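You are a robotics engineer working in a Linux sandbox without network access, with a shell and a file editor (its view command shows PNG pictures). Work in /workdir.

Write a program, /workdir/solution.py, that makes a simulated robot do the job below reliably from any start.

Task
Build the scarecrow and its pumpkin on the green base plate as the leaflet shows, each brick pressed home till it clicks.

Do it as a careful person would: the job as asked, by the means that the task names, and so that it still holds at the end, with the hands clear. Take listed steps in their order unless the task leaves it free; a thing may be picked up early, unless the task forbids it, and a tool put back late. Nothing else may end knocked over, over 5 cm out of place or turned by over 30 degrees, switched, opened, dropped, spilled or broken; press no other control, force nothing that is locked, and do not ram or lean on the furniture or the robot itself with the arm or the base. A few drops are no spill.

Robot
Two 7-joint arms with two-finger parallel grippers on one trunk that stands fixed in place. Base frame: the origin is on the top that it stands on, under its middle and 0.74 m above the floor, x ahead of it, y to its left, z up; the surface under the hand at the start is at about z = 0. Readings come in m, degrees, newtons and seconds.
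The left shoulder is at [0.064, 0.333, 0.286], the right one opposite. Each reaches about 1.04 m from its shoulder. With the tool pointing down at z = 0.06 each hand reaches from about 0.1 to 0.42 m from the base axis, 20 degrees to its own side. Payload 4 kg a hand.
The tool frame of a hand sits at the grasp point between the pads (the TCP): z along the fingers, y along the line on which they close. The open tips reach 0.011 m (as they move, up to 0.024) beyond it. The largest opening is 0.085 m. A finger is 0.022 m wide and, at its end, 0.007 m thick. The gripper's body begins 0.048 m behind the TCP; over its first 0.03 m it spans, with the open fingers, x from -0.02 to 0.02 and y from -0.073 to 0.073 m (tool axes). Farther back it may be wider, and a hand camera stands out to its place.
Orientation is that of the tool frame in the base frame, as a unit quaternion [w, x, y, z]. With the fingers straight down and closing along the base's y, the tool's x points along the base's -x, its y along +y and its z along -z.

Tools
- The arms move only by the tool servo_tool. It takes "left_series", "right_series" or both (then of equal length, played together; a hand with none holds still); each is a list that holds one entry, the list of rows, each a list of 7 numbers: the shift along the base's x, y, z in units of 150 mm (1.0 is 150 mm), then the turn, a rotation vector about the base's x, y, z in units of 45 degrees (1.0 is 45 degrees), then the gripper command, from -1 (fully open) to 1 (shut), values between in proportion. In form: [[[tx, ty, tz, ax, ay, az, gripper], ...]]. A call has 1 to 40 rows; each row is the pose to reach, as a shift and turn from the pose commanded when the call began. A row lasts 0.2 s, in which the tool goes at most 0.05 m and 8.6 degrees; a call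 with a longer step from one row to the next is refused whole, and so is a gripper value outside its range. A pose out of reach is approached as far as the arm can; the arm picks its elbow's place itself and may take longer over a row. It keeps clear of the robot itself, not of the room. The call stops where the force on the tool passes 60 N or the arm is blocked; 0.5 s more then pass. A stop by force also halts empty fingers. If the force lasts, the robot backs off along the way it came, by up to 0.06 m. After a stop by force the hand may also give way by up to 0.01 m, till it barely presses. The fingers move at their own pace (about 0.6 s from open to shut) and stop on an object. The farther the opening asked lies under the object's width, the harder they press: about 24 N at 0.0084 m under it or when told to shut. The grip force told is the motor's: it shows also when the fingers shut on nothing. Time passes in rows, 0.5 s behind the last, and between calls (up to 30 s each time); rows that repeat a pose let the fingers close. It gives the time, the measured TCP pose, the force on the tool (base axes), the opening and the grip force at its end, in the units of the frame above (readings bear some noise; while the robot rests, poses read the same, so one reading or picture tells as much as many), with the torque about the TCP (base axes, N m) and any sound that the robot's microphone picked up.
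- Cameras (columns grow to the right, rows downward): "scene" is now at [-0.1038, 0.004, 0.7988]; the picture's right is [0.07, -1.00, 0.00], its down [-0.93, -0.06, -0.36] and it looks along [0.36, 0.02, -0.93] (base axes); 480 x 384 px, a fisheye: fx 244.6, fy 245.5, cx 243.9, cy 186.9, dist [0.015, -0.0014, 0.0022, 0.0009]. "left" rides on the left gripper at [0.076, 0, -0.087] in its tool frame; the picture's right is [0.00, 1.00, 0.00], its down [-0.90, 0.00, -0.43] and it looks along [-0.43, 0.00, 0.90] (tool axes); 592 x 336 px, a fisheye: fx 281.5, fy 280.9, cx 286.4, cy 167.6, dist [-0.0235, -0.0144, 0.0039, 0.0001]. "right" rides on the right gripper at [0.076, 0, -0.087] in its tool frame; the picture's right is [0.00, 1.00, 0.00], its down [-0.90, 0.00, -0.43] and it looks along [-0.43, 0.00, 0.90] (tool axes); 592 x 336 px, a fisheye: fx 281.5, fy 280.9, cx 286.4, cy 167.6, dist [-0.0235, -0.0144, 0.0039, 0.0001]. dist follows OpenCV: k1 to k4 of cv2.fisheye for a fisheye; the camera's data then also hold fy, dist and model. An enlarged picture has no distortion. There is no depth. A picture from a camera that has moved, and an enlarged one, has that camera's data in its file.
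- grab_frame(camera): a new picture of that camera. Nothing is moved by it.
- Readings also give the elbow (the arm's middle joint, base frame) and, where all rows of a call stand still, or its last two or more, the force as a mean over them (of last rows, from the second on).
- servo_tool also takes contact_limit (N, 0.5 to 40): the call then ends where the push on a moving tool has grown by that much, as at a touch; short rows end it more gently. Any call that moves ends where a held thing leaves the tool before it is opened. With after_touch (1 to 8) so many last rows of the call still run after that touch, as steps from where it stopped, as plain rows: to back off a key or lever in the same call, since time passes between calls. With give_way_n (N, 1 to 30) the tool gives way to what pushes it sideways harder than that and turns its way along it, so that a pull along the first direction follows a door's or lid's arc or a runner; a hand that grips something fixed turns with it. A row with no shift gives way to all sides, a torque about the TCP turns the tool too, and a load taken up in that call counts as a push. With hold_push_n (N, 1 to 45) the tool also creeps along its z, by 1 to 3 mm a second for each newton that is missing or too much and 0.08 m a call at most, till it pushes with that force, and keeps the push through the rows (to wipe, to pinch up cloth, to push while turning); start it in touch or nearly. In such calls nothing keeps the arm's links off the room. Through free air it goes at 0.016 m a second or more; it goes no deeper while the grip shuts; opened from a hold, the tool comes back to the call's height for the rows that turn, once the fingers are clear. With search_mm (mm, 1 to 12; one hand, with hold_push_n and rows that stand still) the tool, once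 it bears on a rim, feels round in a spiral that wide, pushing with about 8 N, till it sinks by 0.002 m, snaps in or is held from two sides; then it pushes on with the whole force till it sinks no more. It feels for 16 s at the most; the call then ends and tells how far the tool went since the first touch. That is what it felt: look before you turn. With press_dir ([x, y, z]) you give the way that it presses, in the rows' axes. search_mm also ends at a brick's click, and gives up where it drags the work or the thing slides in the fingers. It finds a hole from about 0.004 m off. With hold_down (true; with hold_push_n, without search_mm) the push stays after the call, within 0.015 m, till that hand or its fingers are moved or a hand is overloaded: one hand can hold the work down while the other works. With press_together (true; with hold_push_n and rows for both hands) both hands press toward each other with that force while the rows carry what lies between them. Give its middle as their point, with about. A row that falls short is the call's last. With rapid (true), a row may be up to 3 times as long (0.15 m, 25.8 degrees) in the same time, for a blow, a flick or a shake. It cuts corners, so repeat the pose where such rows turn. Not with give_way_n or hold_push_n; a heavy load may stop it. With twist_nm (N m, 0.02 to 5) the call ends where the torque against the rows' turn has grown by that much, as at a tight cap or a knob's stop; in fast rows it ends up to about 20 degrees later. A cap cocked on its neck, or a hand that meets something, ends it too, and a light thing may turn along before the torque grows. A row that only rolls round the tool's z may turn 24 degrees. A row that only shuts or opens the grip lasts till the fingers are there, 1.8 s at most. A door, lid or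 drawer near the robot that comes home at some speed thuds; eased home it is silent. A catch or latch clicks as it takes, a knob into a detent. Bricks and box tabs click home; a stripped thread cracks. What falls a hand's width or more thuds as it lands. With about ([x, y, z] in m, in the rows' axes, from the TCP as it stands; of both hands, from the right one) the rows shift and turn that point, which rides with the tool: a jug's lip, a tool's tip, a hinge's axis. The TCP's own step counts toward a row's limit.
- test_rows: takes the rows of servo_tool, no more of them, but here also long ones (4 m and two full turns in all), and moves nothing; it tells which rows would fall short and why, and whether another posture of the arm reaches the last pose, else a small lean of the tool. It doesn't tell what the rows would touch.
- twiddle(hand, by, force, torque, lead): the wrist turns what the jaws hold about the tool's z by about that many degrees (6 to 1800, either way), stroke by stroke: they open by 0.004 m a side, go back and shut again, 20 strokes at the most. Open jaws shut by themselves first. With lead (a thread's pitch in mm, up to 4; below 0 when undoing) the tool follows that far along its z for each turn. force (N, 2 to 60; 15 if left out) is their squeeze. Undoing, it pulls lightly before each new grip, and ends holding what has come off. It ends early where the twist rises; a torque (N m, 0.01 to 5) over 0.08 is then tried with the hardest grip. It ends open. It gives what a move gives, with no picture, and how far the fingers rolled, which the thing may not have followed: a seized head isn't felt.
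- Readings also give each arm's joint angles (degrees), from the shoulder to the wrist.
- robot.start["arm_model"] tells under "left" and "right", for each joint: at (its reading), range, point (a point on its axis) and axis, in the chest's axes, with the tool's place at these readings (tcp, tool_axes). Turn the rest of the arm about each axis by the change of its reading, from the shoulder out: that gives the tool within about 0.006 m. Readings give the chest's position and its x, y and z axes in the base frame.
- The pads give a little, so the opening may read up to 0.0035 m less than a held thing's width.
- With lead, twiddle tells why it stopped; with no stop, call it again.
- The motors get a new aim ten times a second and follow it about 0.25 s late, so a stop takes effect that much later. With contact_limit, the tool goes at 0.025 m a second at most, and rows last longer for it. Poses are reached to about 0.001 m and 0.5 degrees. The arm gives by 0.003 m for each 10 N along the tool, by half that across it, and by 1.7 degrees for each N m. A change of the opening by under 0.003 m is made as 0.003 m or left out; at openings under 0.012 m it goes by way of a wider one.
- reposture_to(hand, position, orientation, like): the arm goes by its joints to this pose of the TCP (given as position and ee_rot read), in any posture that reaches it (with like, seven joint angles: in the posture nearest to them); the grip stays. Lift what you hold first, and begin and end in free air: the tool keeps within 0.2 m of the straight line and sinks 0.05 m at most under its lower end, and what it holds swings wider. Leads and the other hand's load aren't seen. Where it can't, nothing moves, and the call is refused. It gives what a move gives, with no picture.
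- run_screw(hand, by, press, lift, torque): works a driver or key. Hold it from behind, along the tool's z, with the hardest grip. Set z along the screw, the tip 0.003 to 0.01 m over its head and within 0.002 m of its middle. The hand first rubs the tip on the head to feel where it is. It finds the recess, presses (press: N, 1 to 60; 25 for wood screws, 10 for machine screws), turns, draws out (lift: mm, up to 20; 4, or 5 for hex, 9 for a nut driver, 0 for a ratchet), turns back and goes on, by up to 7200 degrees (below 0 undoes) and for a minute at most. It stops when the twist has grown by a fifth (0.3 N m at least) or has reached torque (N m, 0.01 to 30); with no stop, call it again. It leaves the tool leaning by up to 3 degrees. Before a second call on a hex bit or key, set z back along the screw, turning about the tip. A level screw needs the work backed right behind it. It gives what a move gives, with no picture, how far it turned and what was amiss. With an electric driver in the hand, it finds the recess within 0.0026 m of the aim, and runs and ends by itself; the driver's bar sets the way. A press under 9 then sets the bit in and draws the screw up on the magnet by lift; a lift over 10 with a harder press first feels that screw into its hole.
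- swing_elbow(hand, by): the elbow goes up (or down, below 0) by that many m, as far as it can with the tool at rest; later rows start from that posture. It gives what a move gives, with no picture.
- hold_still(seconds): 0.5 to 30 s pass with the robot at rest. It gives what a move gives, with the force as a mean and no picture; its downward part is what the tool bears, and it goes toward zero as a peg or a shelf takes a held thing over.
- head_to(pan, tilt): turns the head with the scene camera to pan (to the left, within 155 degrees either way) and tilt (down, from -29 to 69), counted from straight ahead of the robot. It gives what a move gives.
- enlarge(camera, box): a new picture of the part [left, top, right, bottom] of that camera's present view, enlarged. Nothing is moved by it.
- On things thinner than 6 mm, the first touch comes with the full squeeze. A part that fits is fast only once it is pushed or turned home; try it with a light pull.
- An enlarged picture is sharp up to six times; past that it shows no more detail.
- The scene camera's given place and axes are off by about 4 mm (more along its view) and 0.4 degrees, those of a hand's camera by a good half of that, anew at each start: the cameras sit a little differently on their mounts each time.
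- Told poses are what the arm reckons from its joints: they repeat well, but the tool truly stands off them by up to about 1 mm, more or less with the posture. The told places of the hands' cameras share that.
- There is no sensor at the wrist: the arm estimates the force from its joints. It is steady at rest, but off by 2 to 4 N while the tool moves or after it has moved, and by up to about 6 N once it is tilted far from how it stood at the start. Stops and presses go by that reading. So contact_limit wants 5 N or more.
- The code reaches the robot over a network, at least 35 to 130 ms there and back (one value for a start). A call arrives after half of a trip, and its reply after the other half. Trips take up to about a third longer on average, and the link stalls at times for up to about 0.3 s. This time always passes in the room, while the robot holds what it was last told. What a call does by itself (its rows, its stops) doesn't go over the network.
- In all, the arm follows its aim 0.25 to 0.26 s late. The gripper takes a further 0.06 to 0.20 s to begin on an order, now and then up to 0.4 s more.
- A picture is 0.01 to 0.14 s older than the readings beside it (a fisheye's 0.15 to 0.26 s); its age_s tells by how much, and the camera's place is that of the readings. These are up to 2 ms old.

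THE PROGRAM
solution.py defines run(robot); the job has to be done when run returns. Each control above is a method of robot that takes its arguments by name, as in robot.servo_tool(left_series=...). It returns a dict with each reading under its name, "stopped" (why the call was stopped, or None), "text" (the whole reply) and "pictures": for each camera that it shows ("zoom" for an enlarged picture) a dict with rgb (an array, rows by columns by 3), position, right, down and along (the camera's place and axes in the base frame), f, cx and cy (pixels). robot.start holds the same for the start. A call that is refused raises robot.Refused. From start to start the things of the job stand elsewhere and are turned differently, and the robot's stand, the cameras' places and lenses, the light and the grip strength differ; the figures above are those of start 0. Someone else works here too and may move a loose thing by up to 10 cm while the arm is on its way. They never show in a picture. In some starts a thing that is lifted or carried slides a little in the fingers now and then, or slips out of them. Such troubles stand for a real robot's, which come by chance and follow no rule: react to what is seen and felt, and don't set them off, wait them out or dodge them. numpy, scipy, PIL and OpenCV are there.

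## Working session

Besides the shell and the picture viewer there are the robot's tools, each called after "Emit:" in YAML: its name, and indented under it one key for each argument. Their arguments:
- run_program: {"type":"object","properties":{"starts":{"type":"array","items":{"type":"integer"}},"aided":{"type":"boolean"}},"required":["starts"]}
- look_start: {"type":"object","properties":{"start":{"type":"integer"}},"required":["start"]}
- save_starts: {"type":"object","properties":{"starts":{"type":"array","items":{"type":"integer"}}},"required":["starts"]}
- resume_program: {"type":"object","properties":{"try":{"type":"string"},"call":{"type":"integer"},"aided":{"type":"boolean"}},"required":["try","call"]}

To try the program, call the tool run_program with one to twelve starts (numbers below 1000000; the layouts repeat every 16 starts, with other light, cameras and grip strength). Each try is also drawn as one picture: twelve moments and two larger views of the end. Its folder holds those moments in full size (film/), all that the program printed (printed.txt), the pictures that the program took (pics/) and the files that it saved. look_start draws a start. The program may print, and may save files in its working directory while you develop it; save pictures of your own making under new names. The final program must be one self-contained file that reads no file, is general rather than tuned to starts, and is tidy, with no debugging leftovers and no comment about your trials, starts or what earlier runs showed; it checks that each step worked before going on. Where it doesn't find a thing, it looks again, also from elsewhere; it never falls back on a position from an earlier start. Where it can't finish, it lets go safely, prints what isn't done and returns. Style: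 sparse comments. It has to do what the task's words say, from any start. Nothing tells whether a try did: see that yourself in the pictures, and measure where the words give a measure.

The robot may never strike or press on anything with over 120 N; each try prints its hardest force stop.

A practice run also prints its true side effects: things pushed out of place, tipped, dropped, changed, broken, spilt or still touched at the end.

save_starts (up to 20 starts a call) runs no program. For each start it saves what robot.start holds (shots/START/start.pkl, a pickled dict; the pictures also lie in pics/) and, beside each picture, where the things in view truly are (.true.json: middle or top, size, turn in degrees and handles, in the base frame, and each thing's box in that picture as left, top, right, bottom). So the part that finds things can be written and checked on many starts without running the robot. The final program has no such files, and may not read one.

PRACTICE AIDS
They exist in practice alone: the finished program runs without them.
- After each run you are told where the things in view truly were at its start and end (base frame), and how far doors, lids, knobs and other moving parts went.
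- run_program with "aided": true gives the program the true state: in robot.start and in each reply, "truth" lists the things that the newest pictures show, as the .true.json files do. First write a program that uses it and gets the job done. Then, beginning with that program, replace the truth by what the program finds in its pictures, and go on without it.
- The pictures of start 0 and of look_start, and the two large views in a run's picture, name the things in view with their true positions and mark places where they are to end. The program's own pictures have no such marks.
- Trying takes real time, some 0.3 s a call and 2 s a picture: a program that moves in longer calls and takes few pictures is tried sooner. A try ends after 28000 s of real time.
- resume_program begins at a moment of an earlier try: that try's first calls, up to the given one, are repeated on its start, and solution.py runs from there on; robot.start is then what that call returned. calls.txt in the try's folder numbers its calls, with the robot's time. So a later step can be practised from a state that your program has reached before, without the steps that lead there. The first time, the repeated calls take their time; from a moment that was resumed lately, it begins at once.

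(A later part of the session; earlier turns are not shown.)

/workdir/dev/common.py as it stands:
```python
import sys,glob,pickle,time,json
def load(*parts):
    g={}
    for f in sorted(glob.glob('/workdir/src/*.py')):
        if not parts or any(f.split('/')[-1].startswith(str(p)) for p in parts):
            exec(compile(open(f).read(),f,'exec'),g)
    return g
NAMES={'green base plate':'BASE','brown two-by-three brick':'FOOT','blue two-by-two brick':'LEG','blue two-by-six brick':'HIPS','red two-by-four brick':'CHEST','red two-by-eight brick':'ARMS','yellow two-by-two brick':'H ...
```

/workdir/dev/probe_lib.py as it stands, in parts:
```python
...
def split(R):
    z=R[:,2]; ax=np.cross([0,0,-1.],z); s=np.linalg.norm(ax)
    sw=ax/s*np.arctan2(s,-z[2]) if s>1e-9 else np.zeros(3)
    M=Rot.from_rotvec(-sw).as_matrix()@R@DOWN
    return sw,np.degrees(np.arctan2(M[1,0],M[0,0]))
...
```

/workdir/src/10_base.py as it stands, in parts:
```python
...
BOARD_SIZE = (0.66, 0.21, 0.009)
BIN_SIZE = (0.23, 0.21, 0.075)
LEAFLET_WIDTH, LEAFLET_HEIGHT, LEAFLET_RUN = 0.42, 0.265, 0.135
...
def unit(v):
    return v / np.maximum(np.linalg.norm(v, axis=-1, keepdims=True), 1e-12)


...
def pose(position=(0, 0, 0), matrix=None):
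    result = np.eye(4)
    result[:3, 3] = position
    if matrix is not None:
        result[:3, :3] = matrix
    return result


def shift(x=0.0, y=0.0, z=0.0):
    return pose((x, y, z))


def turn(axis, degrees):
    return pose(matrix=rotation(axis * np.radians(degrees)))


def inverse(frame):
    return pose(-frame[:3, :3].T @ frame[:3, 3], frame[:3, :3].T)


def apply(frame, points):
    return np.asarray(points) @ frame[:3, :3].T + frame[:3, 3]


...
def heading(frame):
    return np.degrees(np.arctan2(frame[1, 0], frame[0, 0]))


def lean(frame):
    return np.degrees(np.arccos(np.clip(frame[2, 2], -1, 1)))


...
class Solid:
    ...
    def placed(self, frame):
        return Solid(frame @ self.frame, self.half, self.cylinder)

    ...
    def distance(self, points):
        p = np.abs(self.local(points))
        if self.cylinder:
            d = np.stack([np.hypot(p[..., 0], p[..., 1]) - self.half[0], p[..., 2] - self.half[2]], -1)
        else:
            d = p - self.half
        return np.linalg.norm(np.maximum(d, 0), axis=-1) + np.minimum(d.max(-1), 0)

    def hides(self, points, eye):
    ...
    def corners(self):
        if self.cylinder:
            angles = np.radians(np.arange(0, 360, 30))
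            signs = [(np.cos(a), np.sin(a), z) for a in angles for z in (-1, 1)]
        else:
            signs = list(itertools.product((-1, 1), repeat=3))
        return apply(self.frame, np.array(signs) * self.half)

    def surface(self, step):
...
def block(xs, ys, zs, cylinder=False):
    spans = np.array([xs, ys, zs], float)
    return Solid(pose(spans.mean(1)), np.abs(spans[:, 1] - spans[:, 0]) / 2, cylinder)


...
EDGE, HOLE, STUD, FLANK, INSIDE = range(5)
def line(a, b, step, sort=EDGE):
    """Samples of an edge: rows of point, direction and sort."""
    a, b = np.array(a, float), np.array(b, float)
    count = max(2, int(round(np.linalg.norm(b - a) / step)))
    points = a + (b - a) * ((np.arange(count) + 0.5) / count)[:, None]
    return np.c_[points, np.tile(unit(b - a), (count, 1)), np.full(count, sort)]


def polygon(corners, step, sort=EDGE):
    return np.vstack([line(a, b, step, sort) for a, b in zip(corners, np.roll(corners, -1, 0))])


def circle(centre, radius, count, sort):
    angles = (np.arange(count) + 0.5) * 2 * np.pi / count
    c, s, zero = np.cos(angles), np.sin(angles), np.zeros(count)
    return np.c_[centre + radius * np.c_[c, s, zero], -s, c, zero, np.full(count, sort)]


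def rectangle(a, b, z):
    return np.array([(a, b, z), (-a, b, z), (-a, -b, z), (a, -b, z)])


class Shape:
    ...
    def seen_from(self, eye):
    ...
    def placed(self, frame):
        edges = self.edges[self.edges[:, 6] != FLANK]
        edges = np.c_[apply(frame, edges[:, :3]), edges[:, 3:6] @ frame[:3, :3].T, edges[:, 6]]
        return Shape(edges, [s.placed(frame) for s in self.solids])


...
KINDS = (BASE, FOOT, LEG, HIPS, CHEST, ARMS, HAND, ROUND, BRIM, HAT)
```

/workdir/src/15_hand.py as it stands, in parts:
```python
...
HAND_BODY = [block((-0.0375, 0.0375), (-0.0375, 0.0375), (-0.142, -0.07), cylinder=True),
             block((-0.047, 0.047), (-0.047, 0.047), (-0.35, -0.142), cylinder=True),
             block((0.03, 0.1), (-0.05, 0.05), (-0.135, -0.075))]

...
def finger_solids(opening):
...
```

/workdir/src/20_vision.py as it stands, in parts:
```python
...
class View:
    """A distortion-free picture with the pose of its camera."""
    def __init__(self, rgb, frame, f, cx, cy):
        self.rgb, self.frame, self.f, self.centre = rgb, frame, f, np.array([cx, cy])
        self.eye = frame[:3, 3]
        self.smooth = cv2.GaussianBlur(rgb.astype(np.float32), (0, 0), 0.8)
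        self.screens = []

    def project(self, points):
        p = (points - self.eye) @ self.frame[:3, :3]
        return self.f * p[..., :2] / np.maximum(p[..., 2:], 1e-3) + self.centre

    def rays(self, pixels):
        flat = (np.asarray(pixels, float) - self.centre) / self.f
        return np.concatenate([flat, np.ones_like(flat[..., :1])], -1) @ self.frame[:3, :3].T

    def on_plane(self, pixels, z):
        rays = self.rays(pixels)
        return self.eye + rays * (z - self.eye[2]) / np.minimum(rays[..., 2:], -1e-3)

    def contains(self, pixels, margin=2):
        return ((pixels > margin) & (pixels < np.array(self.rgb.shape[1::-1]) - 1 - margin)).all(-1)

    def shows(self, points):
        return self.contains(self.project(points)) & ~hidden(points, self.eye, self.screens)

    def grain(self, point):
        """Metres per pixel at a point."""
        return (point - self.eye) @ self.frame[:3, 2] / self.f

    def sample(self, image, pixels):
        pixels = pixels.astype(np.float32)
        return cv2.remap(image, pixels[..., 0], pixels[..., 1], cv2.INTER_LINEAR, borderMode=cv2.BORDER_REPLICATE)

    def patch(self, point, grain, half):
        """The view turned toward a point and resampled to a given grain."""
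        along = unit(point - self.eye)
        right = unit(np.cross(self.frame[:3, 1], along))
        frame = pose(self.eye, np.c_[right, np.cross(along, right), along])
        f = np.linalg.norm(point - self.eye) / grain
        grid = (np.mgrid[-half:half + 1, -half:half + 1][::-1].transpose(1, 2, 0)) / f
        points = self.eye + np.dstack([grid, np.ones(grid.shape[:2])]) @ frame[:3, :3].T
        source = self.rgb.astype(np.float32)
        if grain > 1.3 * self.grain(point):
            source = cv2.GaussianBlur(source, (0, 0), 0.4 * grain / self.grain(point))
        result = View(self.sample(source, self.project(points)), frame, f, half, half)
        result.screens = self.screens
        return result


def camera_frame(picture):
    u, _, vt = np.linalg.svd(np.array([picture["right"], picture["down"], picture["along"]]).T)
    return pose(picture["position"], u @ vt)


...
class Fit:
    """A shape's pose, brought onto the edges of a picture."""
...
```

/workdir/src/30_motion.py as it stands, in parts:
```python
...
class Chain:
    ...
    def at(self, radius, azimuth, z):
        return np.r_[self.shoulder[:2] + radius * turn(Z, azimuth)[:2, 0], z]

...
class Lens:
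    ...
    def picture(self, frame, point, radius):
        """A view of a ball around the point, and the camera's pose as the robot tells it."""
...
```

View /tmp/a.png

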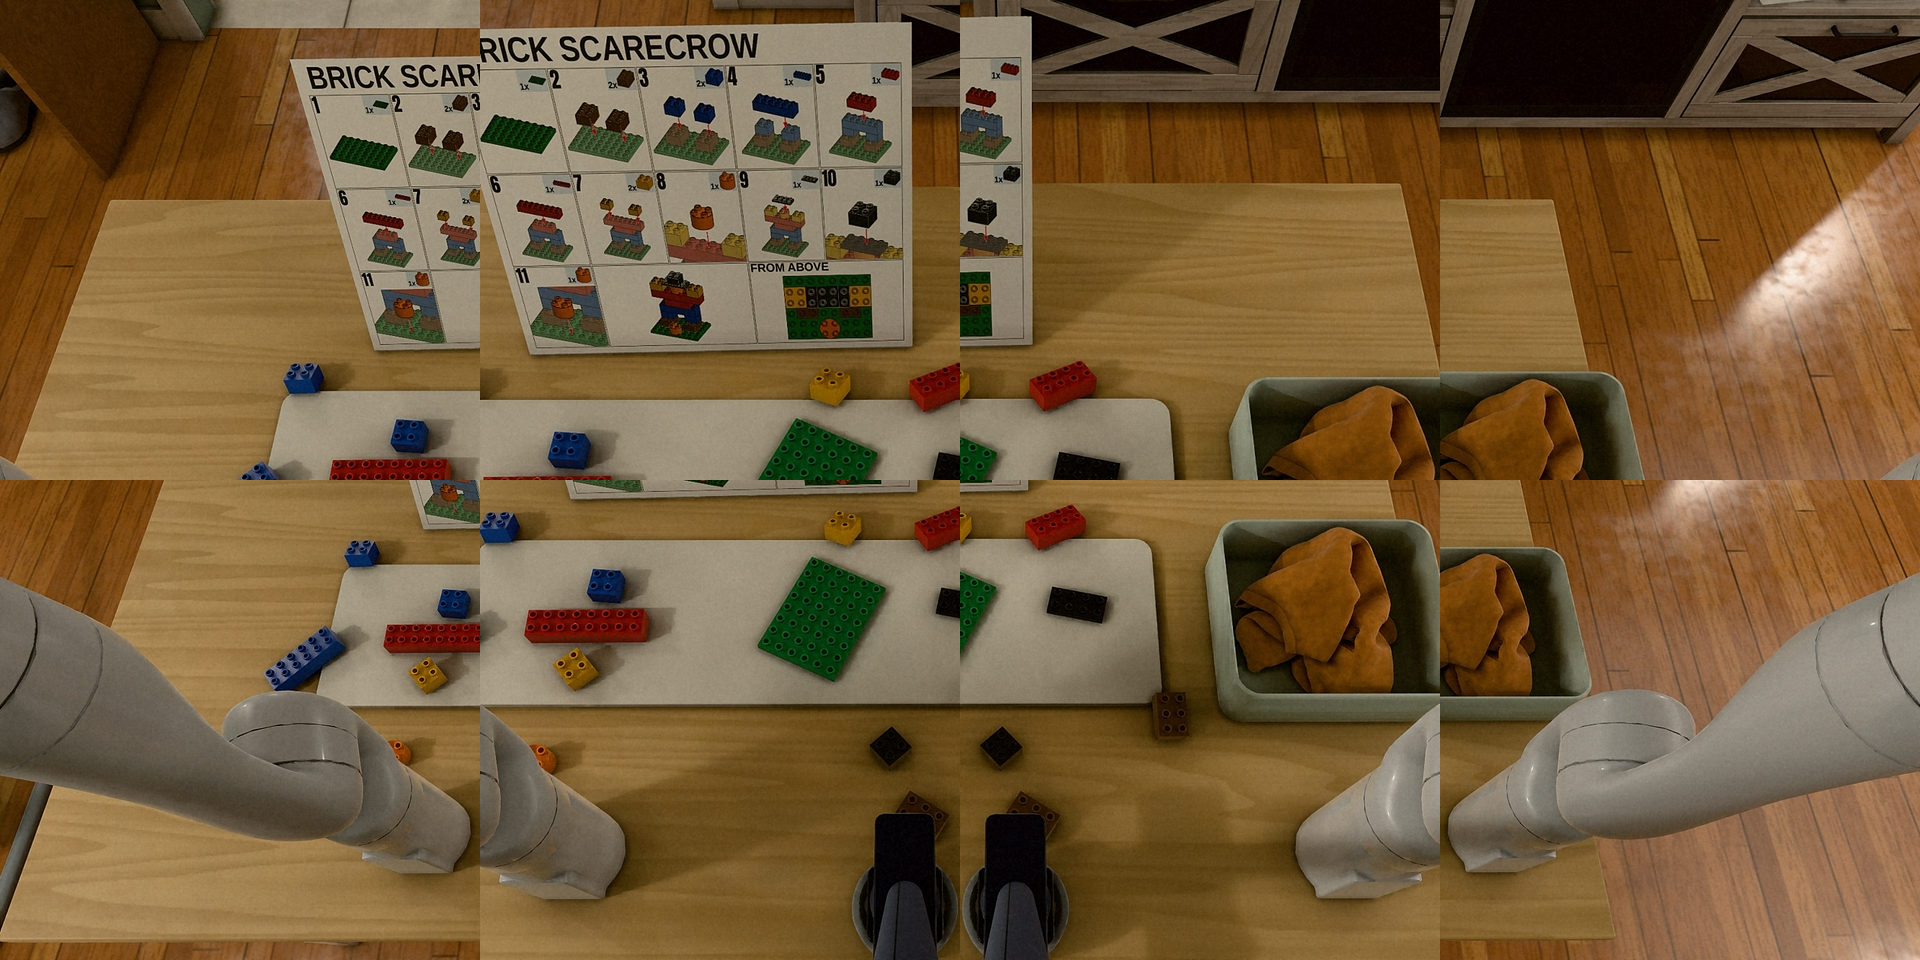

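View /tmp/b.png

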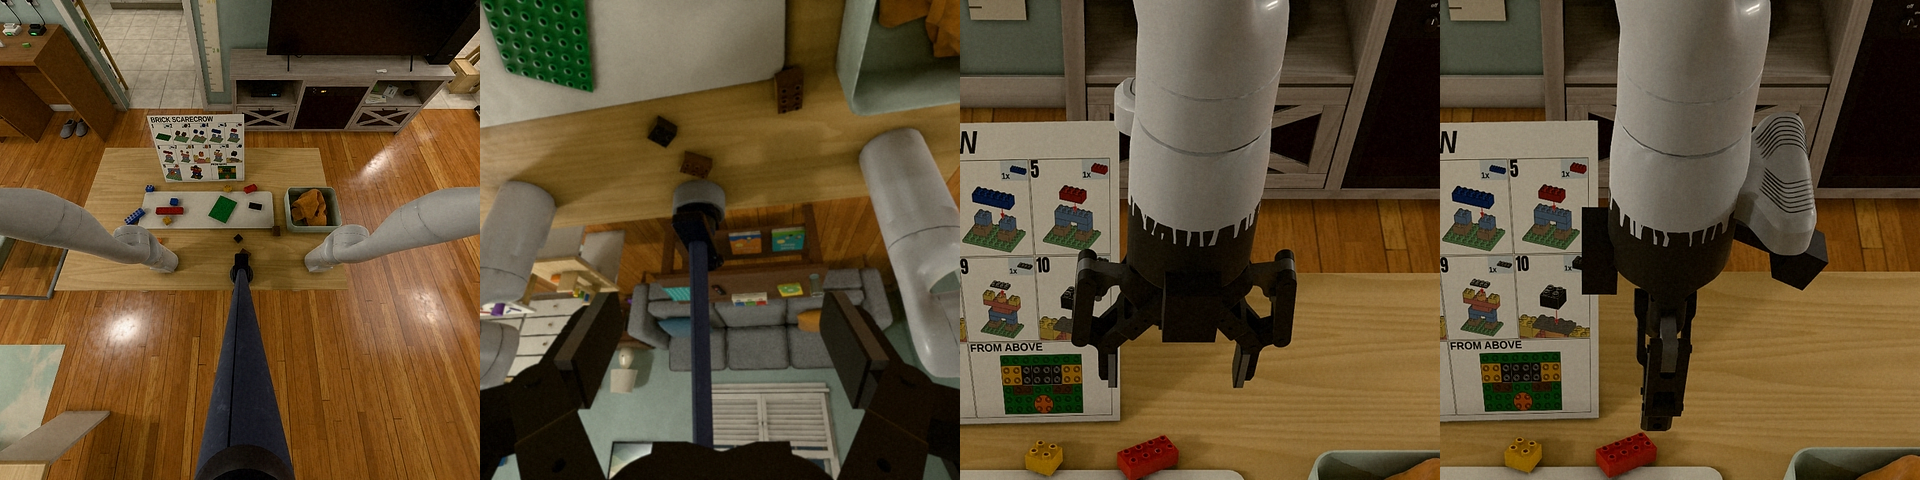

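```bash
cd /workdir && cat > /tmp/t2.py <<'EOF'
import sys; sys.path.insert(0,'/workdir/dev')
from common import *
globals().update(load())
np.set_printoptions(suppress=True,precision=3,linewidth=200)
L=pickle.load(open('runs/009_start3/log.pkl','rb'))
def V(e): return View(e['rgb'],e['frame'],e['f'],*e['c'])
def draw(im,v,solids,k,col=(255,255,0)):
    for s in solids:
        c=v.project(s.corners())*k
        if s.cylinder: pairs=[(i,(i+2)%24) for i in range(24)]
        else: pairs=[(i,j) for i in range(8) for j in range(i) if bin(i^j).count('1')==1]
        for i,j in pairs: cv2.line(im,tuple(c[i].astype(int)),tuple(c[j].astype(int)),col,1,cv2.LINE_AA)
out=[]
for e in L[-2:]:
    v=V(e); im=cv2.resize((255*(e['rgb']/255.)**.6).astype(np.uint8),None,fx=1.5,fy=1.5,interpolation=cv2.INTER_CUBIC)
    draw(im,v,[s.placed(e['tool']) for s in HAND_BODY+finger_solids(.085)],1.5); out.append(im[:,60:660])
e=[e for e in L if e['tag']=='mast'][0]; v=V(e); im=cv2.resize((255*(e['rgb']/255.)**.6).astype(np.uint8),None,fx=3,fy=3,interpolation=cv2.INTER_CUBIC)
M=[block((-.05,.05),(-.05,.05),(0,.04),True),block((-.015,.015),(-.015,.015),(0,.7))]
draw(im,v,M,3); out.append(im[500:1220,550:1100])
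cv2.imwrite('/tmp/a.png',np.hstack(out)[...,::-1])
t=[V(e) for e in L if e['tag']=='tile']
for px in ((396,334),(453,334),(425,402),(372,417),(478,417)):
    print(px,[t[1].on_plane(np.array(px),z)[:2] for z in (0,.05,.1,.2)])
print(v.eye)
EOF
python3 /tmp/t2.py
```

```text
(396, 334) [array([ 0.097, -0.349]), array([ 0.085, -0.327]), array([ 0.072, -0.305]), array([ 0.047, -0.262])]
(453, 334) [array([ 0.097, -0.408]), array([ 0.085, -0.382]), array([ 0.072, -0.357]), array([ 0.047, -0.306])]
(425, 402) [array([ 0.028, -0.367]), array([ 0.02 , -0.344]), array([ 0.011, -0.321]), array([-0.005, -0.275])]
(372, 417) [array([ 0.013, -0.312]), array([ 0.006, -0.293]), array([-0.002, -0.273]), array([-0.016, -0.234])]
(478, 417) [array([ 0.013, -0.418]), array([ 0.006, -0.391]), array([-0.001, -0.365]), array([-0.016, -0.313])]
[ 0.44  -0.12   0.358]
```

View /tmp/a.png

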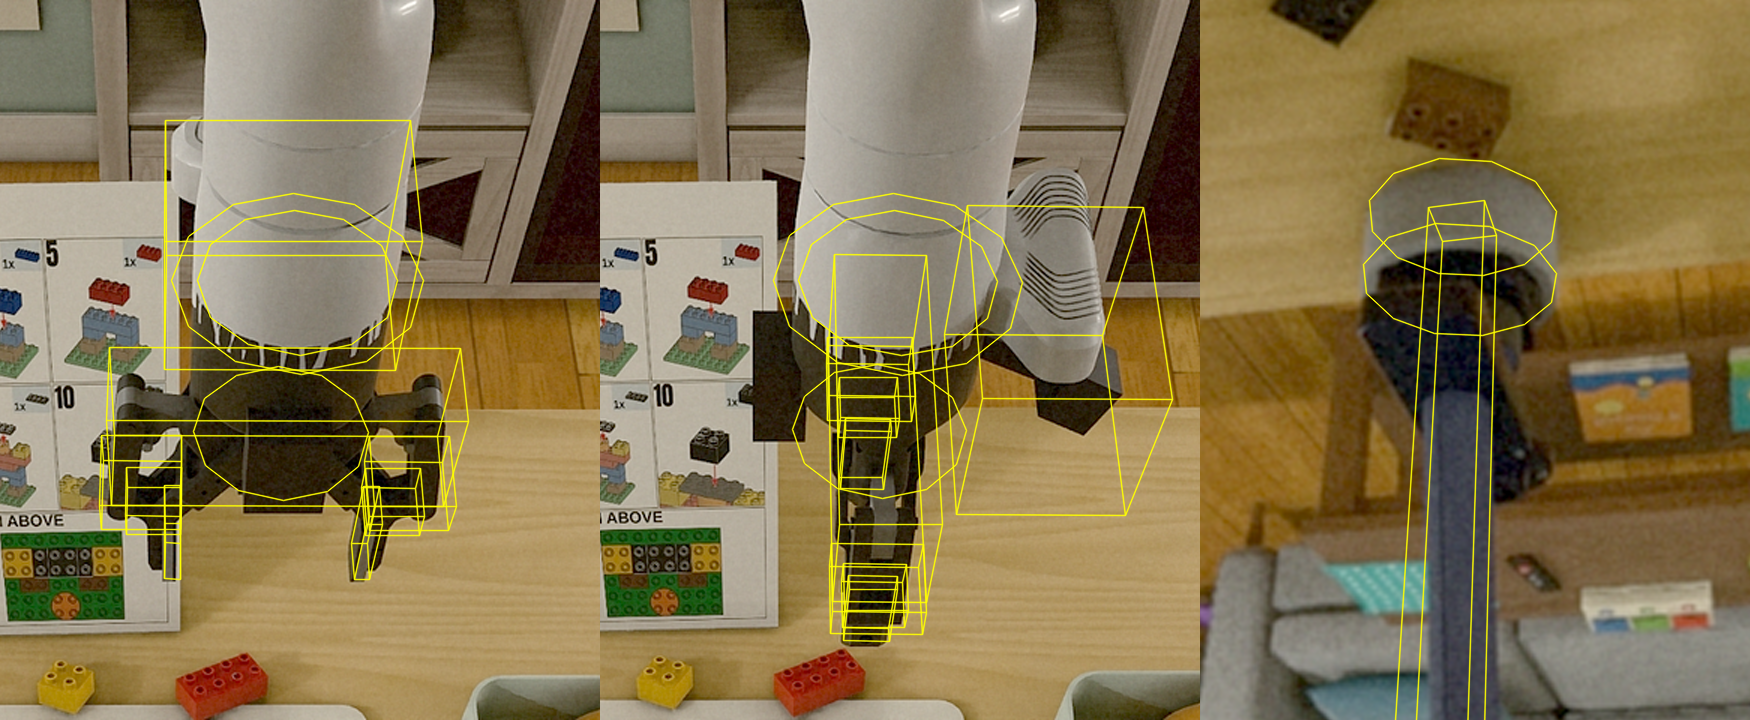

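```bash
cd /workdir && python3 - <<'EOF'
f='/workdir/src/15_hand.py'; s=open(f).read()
s=s.replace('''             block((0.03, 0.1), (-0.05, 0.05), (-0.135, -0.075))]''','''             block((-0.056, -0.03), (-0.019, 0.019), (-0.135, -0.073)),
             block((0.03, 0.097), (-0.03, 0.03), (-0.135, -0.075)),
             block((0.03, 0.085), (-0.05, 0.05), (-0.18, -0.115))]''')
open(f,'w').write(s)
EOF
cat > /tmp/t3.py <<'EOF'
exec(open('/tmp/t2.py').read().split('out=[]')[0])
e=[e for e in L if e['tag']=='mast'][0]; v=V(e); k=5; im=cv2.resize((255*(e['rgb']/255.)**.45).astype(np.uint8),None,fx=k,fy=k,interpolation=cv2.INTER_CUBIC)
t=[V(e) for e in L if e['tag']=='tile']
for px in ((396,334),(453,334),(425,402)):
    for z in (.05,.1,.15,.2,.25,.3):
        P=t[2].on_plane(np.array(px),z); p=(v.project(P)*k+k/2).astype(int); cv2.circle(im,tuple(p),3,(255,255,0),-1); cv2.putText(im,'%d,%d'%(z*100,P[0]*1000),tuple(p+4),0,.4,(255,80,80))
cv2.imwrite('/tmp/a.png',im[1150:1900,1050:1600,::-1])
EOF
python3 /tmp/t3.py
```

```text
(no output)
```

View /tmp/a.png

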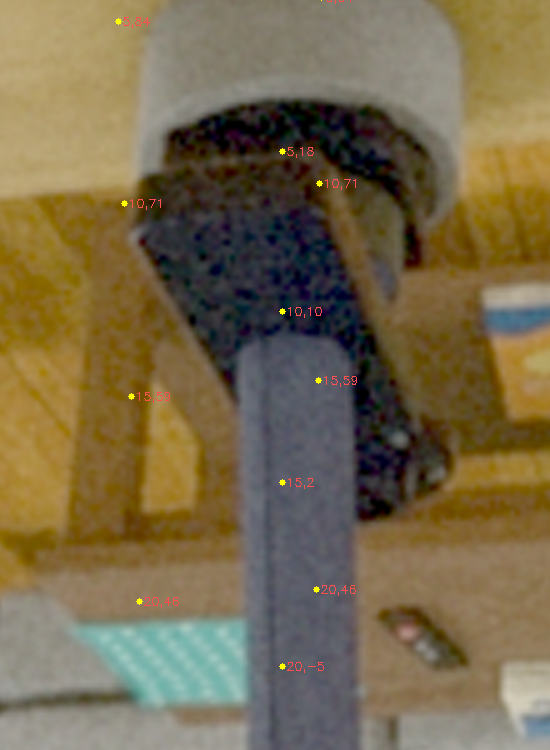

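```bash
cd /workdir && ls runs/009_start3/pics | head -12; cat runs/009_start3/pics/005_zoom.json 2>/dev/null | head -c 700; echo; head -c 1500 runs/009_start3/calls.txt
```

```text
000_left.json
000_left.png
000_right.json
000_right.png
000_scene.json
000_scene.png
008_scene.json
008_scene.png
009_zoom.json
009_zoom.png
010_zoom.json
010_zoom.png

1 0.8 s servo_tool
2 9.4 s reposture_to
3 10.4 s servo_tool
4 18.4 s reposture_to
5 19.6 s head_to
6 19.8 s grab_frame
7 19.9 s enlarge
8 20.0 s enlarge
9 20.2 s enlarge
10 20.3 s enlarge
11 20.5 s enlarge
12 20.6 s enlarge
13 20.8 s enlarge
14 20.9 s enlarge
15 21.0 s enlarge
16 28.1 s reposture_to
17 28.3 s test_rows
18 30.5 s servo_tool
19 30.6 s enlarge
20 30.9 s enlarge
21 32.8 s reposture_to
22 34.6 s servo_tool
23 34.7 s enlarge
24 38.4 s servo_tool
25 38.5 s enlarge
26 38.6 s test_rows
27 38.8 s test_rows
```

```bash
cd /workdir && cat runs/009_start3/pics/009_zoom.json; echo; ls runs/009_start3/pics | tail -5; df -h /workdir | tail -1; du -sh runs/009_start3
```

```text
{"position": [-0.1037, 0.0, 0.7988], "right": [0.0004, -1.0, 0.0], "down": [-0.9323, -0.0004, -0.3616], "along": [0.3616, 0.0001, -0.9323], "f": 681.0, "cx": -231.1, "cy": 235.7, "age_s": 0.202}
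023_zoom.png
027_zoom.json
027_zoom.png
029_zoom.json
029_zoom.png
/dev/vda        252G  1.6G   80G   2% /
21M	runs/009_start3
```

```bash
cd /workdir && cat > /tmp/t4.py <<'EOF'
import sys; sys.path.insert(0,'/workdir/dev')
from common import *
globals().update(load())
import os
np.set_printoptions(suppress=True,precision=2,linewidth=200)
def proj(p,P):
    c=apply(inverse(camera_frame(p)),P); r=np.hypot(c[:,0],c[:,1]); a=np.arctan2(r,c[:,2]); b=a*(1+sum(k*a**(2*n+2) for n,k in enumerate(p['dist'])))
    return c[:,:2]/r[:,None]*b[:,None]*p['f']+[p['cx'],p['cy']]
S={}
W=[]
for i in os.listdir('shots'):
    s=pickle.load(open(f'shots/{i}/start.pkl','rb'))
    for cam in('scene','left','right'):
        p=s['pictures'][cam]; im=p['rgb'].astype(float)
        t=json.load(open(f'shots/{i}/pics/000_{cam}.true.json')); t=t if isinstance(t,list) else t['things']
        def col(P):
            u=proj(p,P).round().astype(int); ok=(u>=0).all(1)&(u[:,0]<im.shape[1])&(u[:,1]<im.shape[0])
            return np.median(im[u[ok,1],u[ok,0]],0) if ok.sum()>len(u)/3 else None
        pl=[x for x in t if 'green' in x['name']]
        if not pl: continue
        G=shift(*pl[0]['centre'][:2],.009)@turn(Z,pl[0]['yaw'])
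        w=col(apply(G,polygon(rectangle(.074,.058,0),.005)[:,:3]))
        if w is None: continue
        W.append(w)
        def add(n,c):
            if c is not None:
                l=np.log((c+8)/(w+8)); S.setdefault(n,[]).append([l[0]-l[1],l[1]-l[2],np.log((c.max()+8)/(w.mean()+8))])
        g=np.mgrid[-1:1:5j,-1:1:5j].reshape(2,-1).T
        for x in t:
            if x['name'] in NAMES:
                k=globals()[NAMES[x['name']]]
                add(k.colour,col(apply(shift(*x['centre'][:2],x['centre'][2]+.004)@turn(Z,x['yaw']),np.c_[g*[k.a*.5,k.b*.5],np.zeros(25)])))
        if cam=='scene':
            add('table',col(np.c_[g*.03+[.1,-.15],np.zeros(25)])); add('table',col(np.c_[g*.03+[.1,.15],np.zeros(25)]))
print(np.percentile(W,[0,50,100],axis=0))
for n,v in S.items(): print('%-7s'%n,len(v),*[np.percentile(np.array(v)[:,j],[10,25,50,75,90]) for j in range(3)])
EOF
python3 /tmp/t4.py
```

```text
[[ 96.5  85.   55. ]
 [153.  144.5 120. ]
 [222.  200.  168. ]]
green   73 [-1.99 -1.92 -1.86 -1.51 -0.97] [0.67 0.81 0.94 1.02 1.14] [-0.71 -0.68 -0.63 -0.56 -0.49]
brown   88 [-0.03  0.04  0.41  0.48  0.5 ] [-0.13 -0.07  0.78  1.01  1.1 ] [-1.21 -0.92 -0.77 -0.55  0.23]
blue    188 [-1.41 -1.26 -1.04 -0.59 -0.2 ] [-0.93 -0.9  -0.85 -0.75 -0.55] [-0.58 -0.48 -0.39 -0.33 -0.23]
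red     139 [0.97 1.24 1.57 1.68 1.76] [0.03 0.27 0.45 0.64 0.7 ] [-0.33 -0.25 -0.2  -0.13 -0.06]
yellow  113 [0.21 0.3  0.31 0.32 0.34] [0.97 1.53 1.85 2.11 2.3 ] [-0.15 -0.07  0.    0.09  0.15]
orange  76 [-0.01  0.53  0.66  0.69  0.72] [-0.14  0.48  1.44  1.65  1.81] [-2.8  -0.06  0.03  0.16  0.27]
black   118 [-0.03  0.03  0.11  0.2   0.25] [-0.06  0.12  0.29  0.42  0.57] [-2.14 -1.97 -1.78 -1.46 -0.88]
table   52 [0.19 0.2  0.21 0.23 0.24] [0.36 0.44 0.54 0.61 0.64] [-0.1  -0.    0.05  0.12  0.17]
```

```bash
cd /workdir && python3 - <<'EOF'
f='/workdir/src/20_vision.py'; s=open(f).read()
s=s.replace('''        self.screens = []

''','''        self.screens, self.white = [], None

''')
s=s.replace('''        result.screens = self.screens
        return result
''','''        result.screens, result.white = self.screens, self.white
        return result

    def covered(self):
        """The pixels that a screen hides."""
        mask = np.zeros(self.rgb.shape[:2], np.uint8)
        for solid in self.screens:
            corners = solid.corners()
            if ((corners - self.eye) @ self.frame[:3, 2]).min() > 0.01:
                cv2.fillConvexPoly(mask, cv2.convexHull(np.round(self.project(corners)).astype(np.int32)), 1)
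        return mask > 0

    def colours(self, points):
        return self.sample(self.smooth, self.project(points)[None])[0]
''')
s=s.replace('''        result = View(self.sample(source, self.project(points)), frame, f, half, half)
''','''        pixels = self.project(points)
        result = View(self.sample(source, pixels), frame, f, half, half)
        result.blank = ~self.contains(pixels, 0)
''')
s=s.replace('''        self.screens, self.white = [], None
''','''        self.screens, self.white = [], None
        self.blank = np.zeros(rgb.shape[:2], bool)
''')
s=s.replace('''        """The pixels that a screen hides."""
        mask = np.zeros(self.rgb.shape[:2], np.uint8)
''','''        """The pixels that show nothing, or only a screen."""
        mask = self.blank.astype(np.uint8)
''')
open(f,'w').write(s)
EOF
cat > src/25_finding.py <<'EOF'


# ---------------------------------------------------------------- finding bricks

# Bounds of log(red / green), log(green / blue) and log(brightness), against the grey of the board.
COLOURS = {
    "green": ((-3.0, -0.9), (0.3, 1.8), (-1.8, 0.3)),
    "brown": ((0.38, 0.8), (0.4, 1.5), (-1.9, -0.5)),
    "blue": ((-2.5, -0.3), (-1.6, -0.5), (-1.6, 0.4)),
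    "red": ((1.05, 2.8), (-0.2, 1.1), (-1.3, 0.4)),
    "yellow": ((0.15, 0.47), (1.4, 3.2), (-0.7, 0.6)),
    "orange": ((0.55, 1.0), (1.15, 2.6), (-0.8, 0.6)),
    "black": ((-0.3, 0.35), (-0.4, 0.7), (-4.0, -1.3)),
}
COLOUR_BLUR = np.array([0.07, 0.18, 0.18])
SEARCH_GRAIN = 0.001
DIRECTIONS = 8


def likeness(rgb, white, colour):
    logs = np.log((rgb + 8) / (white + 8))
    tint = np.stack([logs[..., 0] - logs[..., 1], logs[..., 1] - logs[..., 2],
                     np.log((rgb.max(-1) + 8) / (white.mean() + 8))], -1)
    low, high = np.array(COLOURS[colour]).T
    return np.exp(-0.5 * (((tint - np.clip(tint, low, high)) / COLOUR_BLUR) ** 2).sum(-1)).astype(np.float32)


def ring(pixels, outward, count=28):
    """Points spread along the outline of some pixels, moved outward."""
    hull = cv2.convexHull(pixels.astype(np.float32))[:, 0]
    sides = np.roll(hull, -1, 0) - hull
    ends = np.cumsum(np.linalg.norm(sides, axis=1))
    along = (np.arange(count) + 0.5) / count * ends[-1]
    k = np.searchsorted(ends, along)
    way = unit(sides[k])
    return hull[k] + sides[k] - way * (ends[k] - along)[:, None] + outward * np.c_[way[:, 1], -way[:, 0]]


class Matcher:
    """Scores the poses of one kind of brick in a picture, at all shifts within a radius."""

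    def __init__(self, view, kind, centre, radius):
        self.kind, self.reach = kind, int(radius / SEARCH_GRAIN)
        self.view = view.patch(centre, SEARCH_GRAIN, self.reach + int(1.25 * kind.radius / SEARCH_GRAIN) + 24)
        rgb = self.view.smooth
        bright = np.linalg.norm(rgb, axis=2)
        down, right = np.gradient(rgb, axis=(0, 1))
        maps = []
        for angle in np.arange(DIRECTIONS) * np.pi / DIRECTIONS:
            c, s = np.cos(angle), np.sin(angle)
            excess = np.linalg.norm(c * down - s * right, axis=2) - 1.2 * np.linalg.norm(c * right + s * down, axis=2)
            excess = np.maximum(excess, 0) / (bright + 25)
            maps.append(cv2.GaussianBlur(excess / (excess + 0.05), (0, 0), 0.8))
        wide = cv2.GaussianBlur(bright, (0, 0), 3.5)
        maps.append(np.clip(4 * (wide - cv2.GaussianBlur(bright, (0, 0), 1.0)) / (wide + 25), -0.5, 1))
        maps.append(likeness(rgb, view.white, kind.colour))
        maps = np.array(maps, np.float32)
        maps[:, cv2.dilate(self.view.covered().astype(np.uint8), None) > 0] = np.r_[[0.15] * DIRECTIONS, 0, 0.4][:, None]
        self.windows = sliding_window_view(maps, (2 * self.reach + 1,) * 2, axis=(1, 2))

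    def match(self, frame):
        """The best score of an attitude, and its pose at that shift."""
        view, kind = self.view, self.kind
        eye = apply(inverse(frame), view.eye)
        edges = kind.sketch.seen_from(eye)
        pixels = view.project(apply(frame, edges[:, :3]))
        along = view.project(apply(frame, edges[:, :3] + 0.001 * edges[:, 3:6])) - pixels
        direction = np.round(np.arctan2(along[:, 1], along[:, 0]) / np.pi * DIRECTIONS) % DIRECTIONS
        parts = [(pixels, direction, 1.0),
                 (ring(view.project(apply(frame, kind.body.corners())), -2.5), DIRECTIONS + 1, 0.5),
                 (ring(view.project(apply(frame, kind.hull.corners())), 2.5), DIRECTIONS + 1, -0.5)]
        if eye[2] > 0.3 * np.linalg.norm(eye):
            parts.append((view.project(apply(frame, kind.studs)), DIRECTIONS, 0.25))
        score = 0
        for pixels, channel, weight in parts:
            column, row = np.clip(np.round(pixels - self.reach), 0, self.windows.shape[1] - 1).astype(int).T
            score = score + weight * self.windows[np.asarray(channel, int), row, column].mean(0)
        row, column = np.unravel_index(score.argmax(), score.shape)
        pixel = view.project(frame[:3, 3]) + [column - self.reach, row - self.reach]
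        return score[row, column], pose(view.on_plane(pixel, frame[2, 3]), frame[:3, :3])


class Brick:
    """A brick as seen in a picture."""

    def __init__(self, kind, fit):
        self.kind, self.frame, self.shown = kind, fit.frame, fit.shown
        view = fit.view
        hues = []
        for solid, outward in ((kind.body, -0.0025), (kind.hull, 0.003)):
            pixels = ring(view.project(apply(self.frame, solid.corners())), outward / view.grain(self.middle), 48)
            points = view.eye + view.rays(pixels) * ((self.middle - view.eye) @ view.frame[:3, 2])
            points = points[view.shows(points)]
            hues.append(likeness(view.colours(points), view.white, kind.colour).mean() if len(points) > 4 else 0.3)
        self.merit = 0.45 * fit.support[EDGE] + 0.2 * fit.support[HOLE] + 0.35 * (hues[0] - hues[1])
        self.merit *= min(1.0, 0.5 + fit.shown)
        self.support, self.hues = fit.support, hues

    @property
    def middle(self):
        return apply(self.frame, self.kind.body.frame[:3, 3])

    @property
    def solid(self):
        return self.kind.hull.placed(self.frame)


def resting(kind, attitude, point, floor):
    """The pose of a brick with its middle over a point and its lowest corner at the floor's height."""
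    frame = pose(point, attitude[:3, :3]) @ inverse(kind.body.frame)
    return shift(z=floor - apply(frame, kind.hull.corners())[:, 2].min()) @ frame


def locate(view, kind, point, radius, floor):
    """The best match for a kind of brick within a radius of a point; floor(point) is the height it lies at."""
    matcher = Matcher(view, kind, point, radius)
    step = np.clip(np.degrees(0.002 / kind.radius), 3, 8)
    yaws = np.arange(0, kind.turns[1], step)
    first = [matcher.match(resting(kind, turn(Z, yaw), point, floor(point))) for yaw in yaws]
    scores = np.array([score for score, _ in first])
    peaks = np.flatnonzero((scores >= np.roll(scores, 1)) & (scores >= np.roll(scores, -1)))
    peaks = peaks[np.argsort(-scores[peaks])][:2]
    if scores.max() < 0.3:
        return None
    guesses = []
    steepest = min(30.0, np.degrees(0.6 * BOARD_SIZE[2] / kind.b))
    for k in peaks:
        middle = apply(first[k][1], kind.body.frame[:3, 3])
        guesses.append(matcher.match(resting(kind, turn(Z, yaws[k]), middle, floor(middle))))
        for way, slope, yaw in itertools.product(range(0, 360, 45), (0.5, 1.1), yaws[k] + np.array([-step, 0, step])):
            attitude = turn(turn(Z, yaws[k] + way)[:3, 0], slope * steepest) @ turn(Z, yaw)
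            score, frame = matcher.match(resting(kind, attitude, middle, 0.0))
            guesses.append((score - 0.01, frame))
    guesses.sort(key=lambda guess: -guess[0])
    found = [refine(view, kind, frame) for _, frame in guesses[:3]]
    return max(found, key=lambda brick: brick.merit)


def refine(view, kind, frame):
    fit = Fit(view, kind.shape, frame, (0.005, 0.005, 0.005, 8, 8, 8), 0.002)
    return Brick(kind, Fit(view, kind.shape, fit.frame, (0.004, 0.004, 0.003, 5, 5, 5), 0.001))


def coloured_spots(view, colour):
    """Points on the table that stand out from their surroundings in a colour."""
    middle = view.on_plane(np.array(view.rgb.shape[1::-1]) / 2, 0.015)
    scale = min(1.0, view.grain(middle) / 0.002)
    small = cv2.resize(view.smooth, None, fx=scale, fy=scale, interpolation=cv2.INTER_AREA)
    free = cv2.resize((~view.covered()).astype(np.float32), small.shape[1::-1], interpolation=cv2.INTER_AREA)
    like = likeness(small, view.white, colour) * free
    size = 0.001 * scale / view.grain(middle)
    inner = cv2.GaussianBlur(like, (0, 0), 7 * size)
    strength = inner - (0 if colour == "green" else cv2.GaussianBlur(like, (0, 0), 40 * size))
    peaks = (strength > 0.3) & (strength == cv2.dilate(strength, np.ones((int(24 * size) | 1,) * 2)))
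    pixels = np.argwhere(peaks)[np.argsort(-strength[peaks]), ::-1]
    return view.on_plane((pixels + 0.5) / scale - 0.5, 0.018)


def bricks_in(view, kinds, floor, wanted):
    """All bricks of some kinds that a picture shows, at the points for which wanted(point) holds."""
    found = []
    for colour in dict.fromkeys(kind.colour for kind in kinds):
        for point in coloured_spots(view, colour):
            taken = any(b.kind.colour == colour and b.solid.distance(point) < 0.008 for b in found)
            if wanted(point) and not taken:
                seen = [locate(view, kind, point, kind.radius, floor) for kind in KINDS if kind.colour == colour]
                seen = [brick for brick in seen if brick and brick.merit > 0.35]
                if seen:
                    found.append(max(seen, key=lambda brick: brick.merit))
    return found
EOF
cat >> dev/common.py <<'EOF'
import re,os
def truth(run,when='start'):
    "parse 'truly' line kept in runs/<run>/truth.txt, else shots"
    start=int(run.split('start')[1]); out={}
    for c in ('scene','left','right'):
        t=json.load(open(f'/workdir/shots/{start%16}/pics/000_{c}.true.json')); t=t if isinstance(t,list) else t['things']
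        for x in t:
            if 'size' in x: out[(x['name'],tuple(x['centre']))]=x
    return list(out.values())
def pic(g,run,n):
    f=glob.glob(f'/workdir/runs/{run}/pics/{n:03d}_*.png')[0]; c=json.load(open(f[:-3]+'json'))
    return g['View'](g['cv2'].imread(f)[...,::-1].copy(),g['camera_frame'](c),c['f'],c['cx'],c['cy'])
def draw(g,im,v,shape,frame,col=(255,255,0),k=1):
    ed=shape.seen_from(g['apply'](g['inverse'](frame),v.eye))
    for p in (v.project(g['apply'](frame,ed[:,:3]))+.5)*k-.5: g['cv2'].circle(im,(int(round(p[0])),int(round(p[1]))),0,col,-1)
EOF
cat > /tmp/t5.py <<'EOF'
import sys; sys.path.insert(0,'/workdir/dev')
from common import *
g=load(); globals().update(g)
np.set_printoptions(suppress=True,precision=2,linewidth=200)
run='009_start3'; T=truth(run)
B=shift(.325,.17,0)@turn(Z,90)
board=block((-.33,.33),(-.105,.105),(0,.009)).placed(B)
floor=lambda p: .009 if board.distance(np.r_[p[:2],.005])<0 else 0
white=None
for n in (11,9,10,12,13,14,15,16):
    v=pic(g,run,n)
    if white is None: white=np.median(v.colours(board.surface(.01)[v.shows(board.surface(.01))]),0); print(white)
    v.white=white; t=time.time(); cnt=[0]
    def wanted(p): cnt[0]+=1; return p[0]<.49 and p[0]>0 and p[1]>-.2 and p[1]<.7
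    F=bricks_in(v,KINDS,floor,wanted); print('tile',n,'%.1fs'%(time.time()-t),cnt)
    for b in F:
        x=min([x for x in T if x['name'] in NAMES],key=lambda x:np.linalg.norm(b.middle[:2]-x['centre'][:2]))
        m=b.kind.turns[1]
        print('  %-20s'%b.kind.name,'OK ' if g[NAMES[x['name']]] is b.kind else 'BAD',((b.solid.frame[:3,3]-x['centre'])*1e3).round(),'yaw %.0f lean %.0f/%d merit %.2f'%((heading(b.frame)-x['yaw']+m/2)%m-m/2,lean(b.frame),x['tilt'],b.merit),b.support[:3],np.array(b.hues),'%.2f'%b.shown)
EOF
python3 /tmp/t5.py
```

```text
[143.18 131.24 109.51]
tile 11 4.1s [159]
  green base plate     OK  [-3.  3. -2.] yaw 0 lean 1/0 merit 0.80 [0.69 0.76 0.62] [0.96 0.  ] 1.00
  brown 2x3 brick      OK  [-3.  2. -0.] yaw 0 lean 3/0 merit 0.51 [0.52 0.53 0.22] [0.59 0.1 ] 1.00
  blue 2x2 brick       OK  [-2.  5. -4.] yaw 0 lean 1/0 merit 0.85 [0.84 0.71 0.48] [0.95 0.  ] 1.00
  blue 2x2 brick       OK  [-6.  2.  1.] yaw 0 lean 20/21 merit 0.76 [0.77 0.57 0.53] [0.84 0.  ] 0.91
  red 2x8 brick        OK  [-5.  2.  2.] yaw 0 lean 2/0 merit 0.84 [0.85 0.73 0.53] [0.87 0.  ] 1.00
  red 2x4 brick        OK  [-2.  4. -3.] yaw 0 lean 14/14 merit 0.81 [0.7  0.76 0.4 ] [1. 0.] 0.74
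  yellow 2x2 brick     OK  [-3.  4. -2.] yaw 1 lean 20/18 merit 0.71 [0.62 0.74 0.42] [0.89 0.08] 1.00
  yellow 2x2 brick     OK  [-4.  2.  0.] yaw 1 lean 1/0 merit 0.81 [0.8  0.85 0.39] [0.8 0. ] 1.00
  black 2x2 brick      BAD [-2. 19.  3.] yaw -1 lean 28/0 merit 0.75 [0.81 0.27 0.13] [0.93 0.  ] 0.55
  black 2x2 brick      OK  [-2.  2.  2.] yaw 2 lean 13/0 merit 0.68 [0.6  0.49 0.45] [0.9 0. ] 1.00
  black 2x4 plate      BAD [-17.  19.   5.] yaw 27 lean 25/0 merit 0.48 [0.56 0.13 0.25] [0.92 0.35] 1.00
  black 2x4 plate      BAD [-99.  56.   5.] yaw -67 lean 19/0 merit 0.37 [0.52 0.14 0.15] [0.46 0.15] 1.00
tile 9 0.1s [20]
tile 10 2.6s [36]
  green base plate     OK  [-1.  3. -4.] yaw 1 lean 3/0 merit 0.55 [0.7  0.61 0.58] [1. 0.] 0.20
  brown 2x3 brick      OK  [-1.  2. -3.] yaw 1 lean 10/10 merit 0.75 [0.78 0.86 0.47] [0.83 0.19] 1.00
  brown 2x3 brick      OK  [-3.  3. -1.] yaw 0 lean 3/0 merit 0.51 [0.52 0.52 0.28] [0.58 0.08] 1.00
  red 2x4 brick        OK  [-2.  4. -3.] yaw -0 lean 15/14 merit 0.82 [0.71 0.74 0.44] [1. 0.] 1.00
  yellow 2x2 brick     OK  [-3.  4. -3.] yaw -4 lean 14/18 merit 0.54 [0.82 0.46 0.24] [0.99 0.1 ] 0.20
  black 2x2 brick      OK  [-1.  2.  3.] yaw 2 lean 17/0 merit 0.70 [0.6  0.49 0.41] [0.96 0.  ] 1.00
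  black 2x4 plate      OK  [-4.  3.  1.] yaw -0 lean 0/0 merit 0.78 [0.75 0.45 0.64] [1. 0.] 1.00
  black 2x4 plate      BAD [-18.  19.   5.] yaw 27 lean 24/0 merit 0.47 [0.56 0.1  0.18] [0.9  0.33] 1.00
tile 12 1.9s [16]
  blue 2x2 brick       OK  [-2.  5. -5.] yaw -0 lean 2/0 merit 0.80 [0.8  0.61 0.41] [0.91 0.  ] 1.00
  blue 2x2 brick       OK  [-5.  3.  0.] yaw 0 lean 20/21 merit 0.72 [0.78 0.48 0.47] [0.79 0.  ] 1.00
  blue 2x6 brick       OK  [-3.  5. -3.] yaw 1 lean 7/8 merit 0.69 [0.75 0.78 0.33] [0.55 0.  ] 1.00
  red 2x8 brick        OK  [-2.  5. -4.] yaw 0 lean 2/0 merit 0.84 [0.93 0.61 0.46] [0.86 0.  ] 0.86
  yellow 2x2 brick     OK  [-1.  5. -6.] yaw 0 lean 3/0 merit 0.78 [0.78 0.81 0.31] [0.75 0.  ] 1.00
tile 13 0.1s [74]
tile 14 1.5s [71]
  green base plate     OK  [18. 10. -0.] yaw -89 lean 3/0 merit 0.51 [0.76 0.73 0.62] [1. 0.] 0.11
  red 2x4 brick        OK  [-2.  4. -3.] yaw 0 lean 13/14 merit 0.84 [0.76 0.75 0.47] [1. 0.] 1.00
  yellow 2x2 brick     OK  [-5. -1.  1.] yaw -1 lean 24/18 merit 0.43 [0.53 0.04 0.19] [0.9  0.15] 0.34
  black 2x4 plate      OK  [ 1.  2. -1.] yaw -0 lean 19/0 merit 0.77 [0.82 0.23 0.24] [1. 0.] 0.81
tile 15 1.8s [244]
  green base plate     OK  [-3.  3. -1.] yaw 1 lean 1/0 merit 0.82 [0.87 0.74 0.63] [0.96 0.  ] 0.44
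  blue 2x2 brick       OK  [-4.  3. -1.] yaw 0 lean 1/0 merit 0.87 [0.85 0.74 0.48] [0.96 0.  ] 1.00
  red 2x4 brick        OK  [-3.  4. -2.] yaw -0 lean 15/14 merit 0.86 [0.76 0.82 0.4 ] [1. 0.] 0.75
  yellow 2x2 brick     OK  [-2.  4. -3.] yaw 1 lean 19/18 merit 0.75 [0.66 0.81 0.38] [0.9  0.06] 1.00
  black 2x2 brick      BAD [-5. 20.  2.] yaw -0 lean 6/0 merit 0.82 [0.91 0.43 0.49] [0.98 0.  ] 0.48
tile 16 1.5s [36]
  blue 2x2 brick       OK  [-2.  5. -4.] yaw -0 lean 1/0 merit 0.82 [0.81 0.64 0.47] [0.93 0.  ] 1.00
  blue 2x2 brick       OK  [-4.  4. -2.] yaw 0 lean 20/21 merit 0.77 [0.79 0.63 0.57] [0.82 0.  ] 1.00
  blue 2x2 brick       BAD [ 18. -16.  -3.] yaw -1 lean 13/8 merit 0.62 [0.74 0.35 0.38] [0.82 0.  ] 0.41
  red 2x8 brick        OK  [-0.  6. -7.] yaw 1 lean 1/0 merit 0.88 [0.88 0.76 0.46] [0.95 0.  ] 0.62
```

```bash
cd /workdir && cat > src/27_things.py <<'EOF'


# ---------------------------------------------------------------- finding the board, the leaflet and the bin

def border(length, width, grow, z=0.0):
    """Points round a rectangle, without its corners, each moved outward."""
    t = np.linspace(-0.42, 0.42, 8)[:, None]
    sides = [t * length * X + s * (width / 2 + grow) * Y for s in (-1, 1)]
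    sides += [t * width * Y + s * (length / 2 + grow) * X for s in (-1, 1)]
    return np.vstack(sides) + z * Z


SHEET = shift(z=LEAFLET_HEIGHT / 2) @ turn(X, np.degrees(np.arctan2(LEAFLET_HEIGHT, LEAFLET_RUN)))
SHEET_LENGTH = np.hypot(LEAFLET_HEIGHT, LEAFLET_RUN)


def board_probes(d):
    return [border(*BOARD_SIZE[:2], grow, BOARD_SIZE[2]) for grow in (-d, d, d)]


def leaflet_probes(d):
    return [apply(SHEET, border(LEAFLET_WIDTH, SHEET_LENGTH, grow)) for grow in (-d, d, d)]


def bin_probes(d):
    length, width, height = BIN_SIZE
    return [border(length, width, -0.006, 0.75 * height), border(length, width, d, height), border(length, width, d)]


def find_pale(view, probes, period):
    """The pose of a pale thing, by the step in warmth of colour from inside its outline to the wood around it."""
    warmth = np.log((view.smooth[..., 0] + 8) / (view.smooth[..., 2] + 8))
    warmth[view.covered()] = np.nan
    warmth = np.pad(warmth[1:-1, 1:-1], 1, constant_values=np.nan)
    matrix = view.frame[:3, :3].astype(np.float32)

    def best(xs, ys, yaws, d):
        places = np.stack(np.meshgrid(xs, ys, [0]), -1).reshape(-1, 3)
        offsets = (places - view.eye).astype(np.float32) @ matrix
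        results = []
        for yaw in yaws:
            values = []
            for points in probes(d):
                p = offsets[:, None] + apply(turn(Z, yaw), points).astype(np.float32) @ matrix
                values.append(view.sample(warmth, view.f * p[..., :2] / p[..., 2:] + view.centre))
            scores = np.nan_to_num(np.clip(np.fmax(values[1], values[2]) - values[0], -0.2, 0.6), nan=0.2).mean(1)
            results.append((scores.max(), *places[scores.argmax(), :2], yaw))
        return max(results)

    score, x, y, yaw = best(np.arange(0.1, 1.1, 0.02), np.arange(-0.95, 0.95, 0.02), np.arange(0, period, 5), 0.018)
    for step, d in ((0.005, 0.008), (0.0015, 0.004)):
        around = np.arange(-5, 6) * step
        score, x, y, yaw = best(x + around, y + around, yaw + around * 200, d)
    return shift(x, y) @ turn(Z, yaw), score
EOF
cat > /tmp/t6.py <<'EOF'
import sys; sys.path.insert(0,'/workdir/dev')
from common import *
g=load(); globals().update(g)
np.set_printoptions(suppress=True,precision=3,linewidth=200)
v=pic(g,'009_start3',17); im=cv2.resize(v.rgb,None,fx=3,fy=3,interpolation=cv2.INTER_CUBIC)
for pr,per in((board_probes,180),(leaflet_probes,360),(bin_probes,180)):
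    t=time.time(); F,s=find_pale(v,pr,per); print(F[:2,3],heading(F),s,time.time()-t)
    for P,c in zip(pr(.004),((255,0,0),(0,0,255),(0,255,255))):
        for p in (v.project(apply(F,P))+.5)*3: cv2.circle(im,tuple(p.astype(int)),1,c,-1)
cv2.imwrite('/tmp/a.png',im[300:800,300:1100,::-1])
EOF
python3 /tmp/t6.py
```

```text
[0.322 0.175] 89.6 0.39776498 0.4720165729522705
[0.561 0.199] -88.39999999999996 0.3112839 0.9613585472106934
[ 0.307 -0.328] 90.3 0.55200744 0.5045430660247803
```

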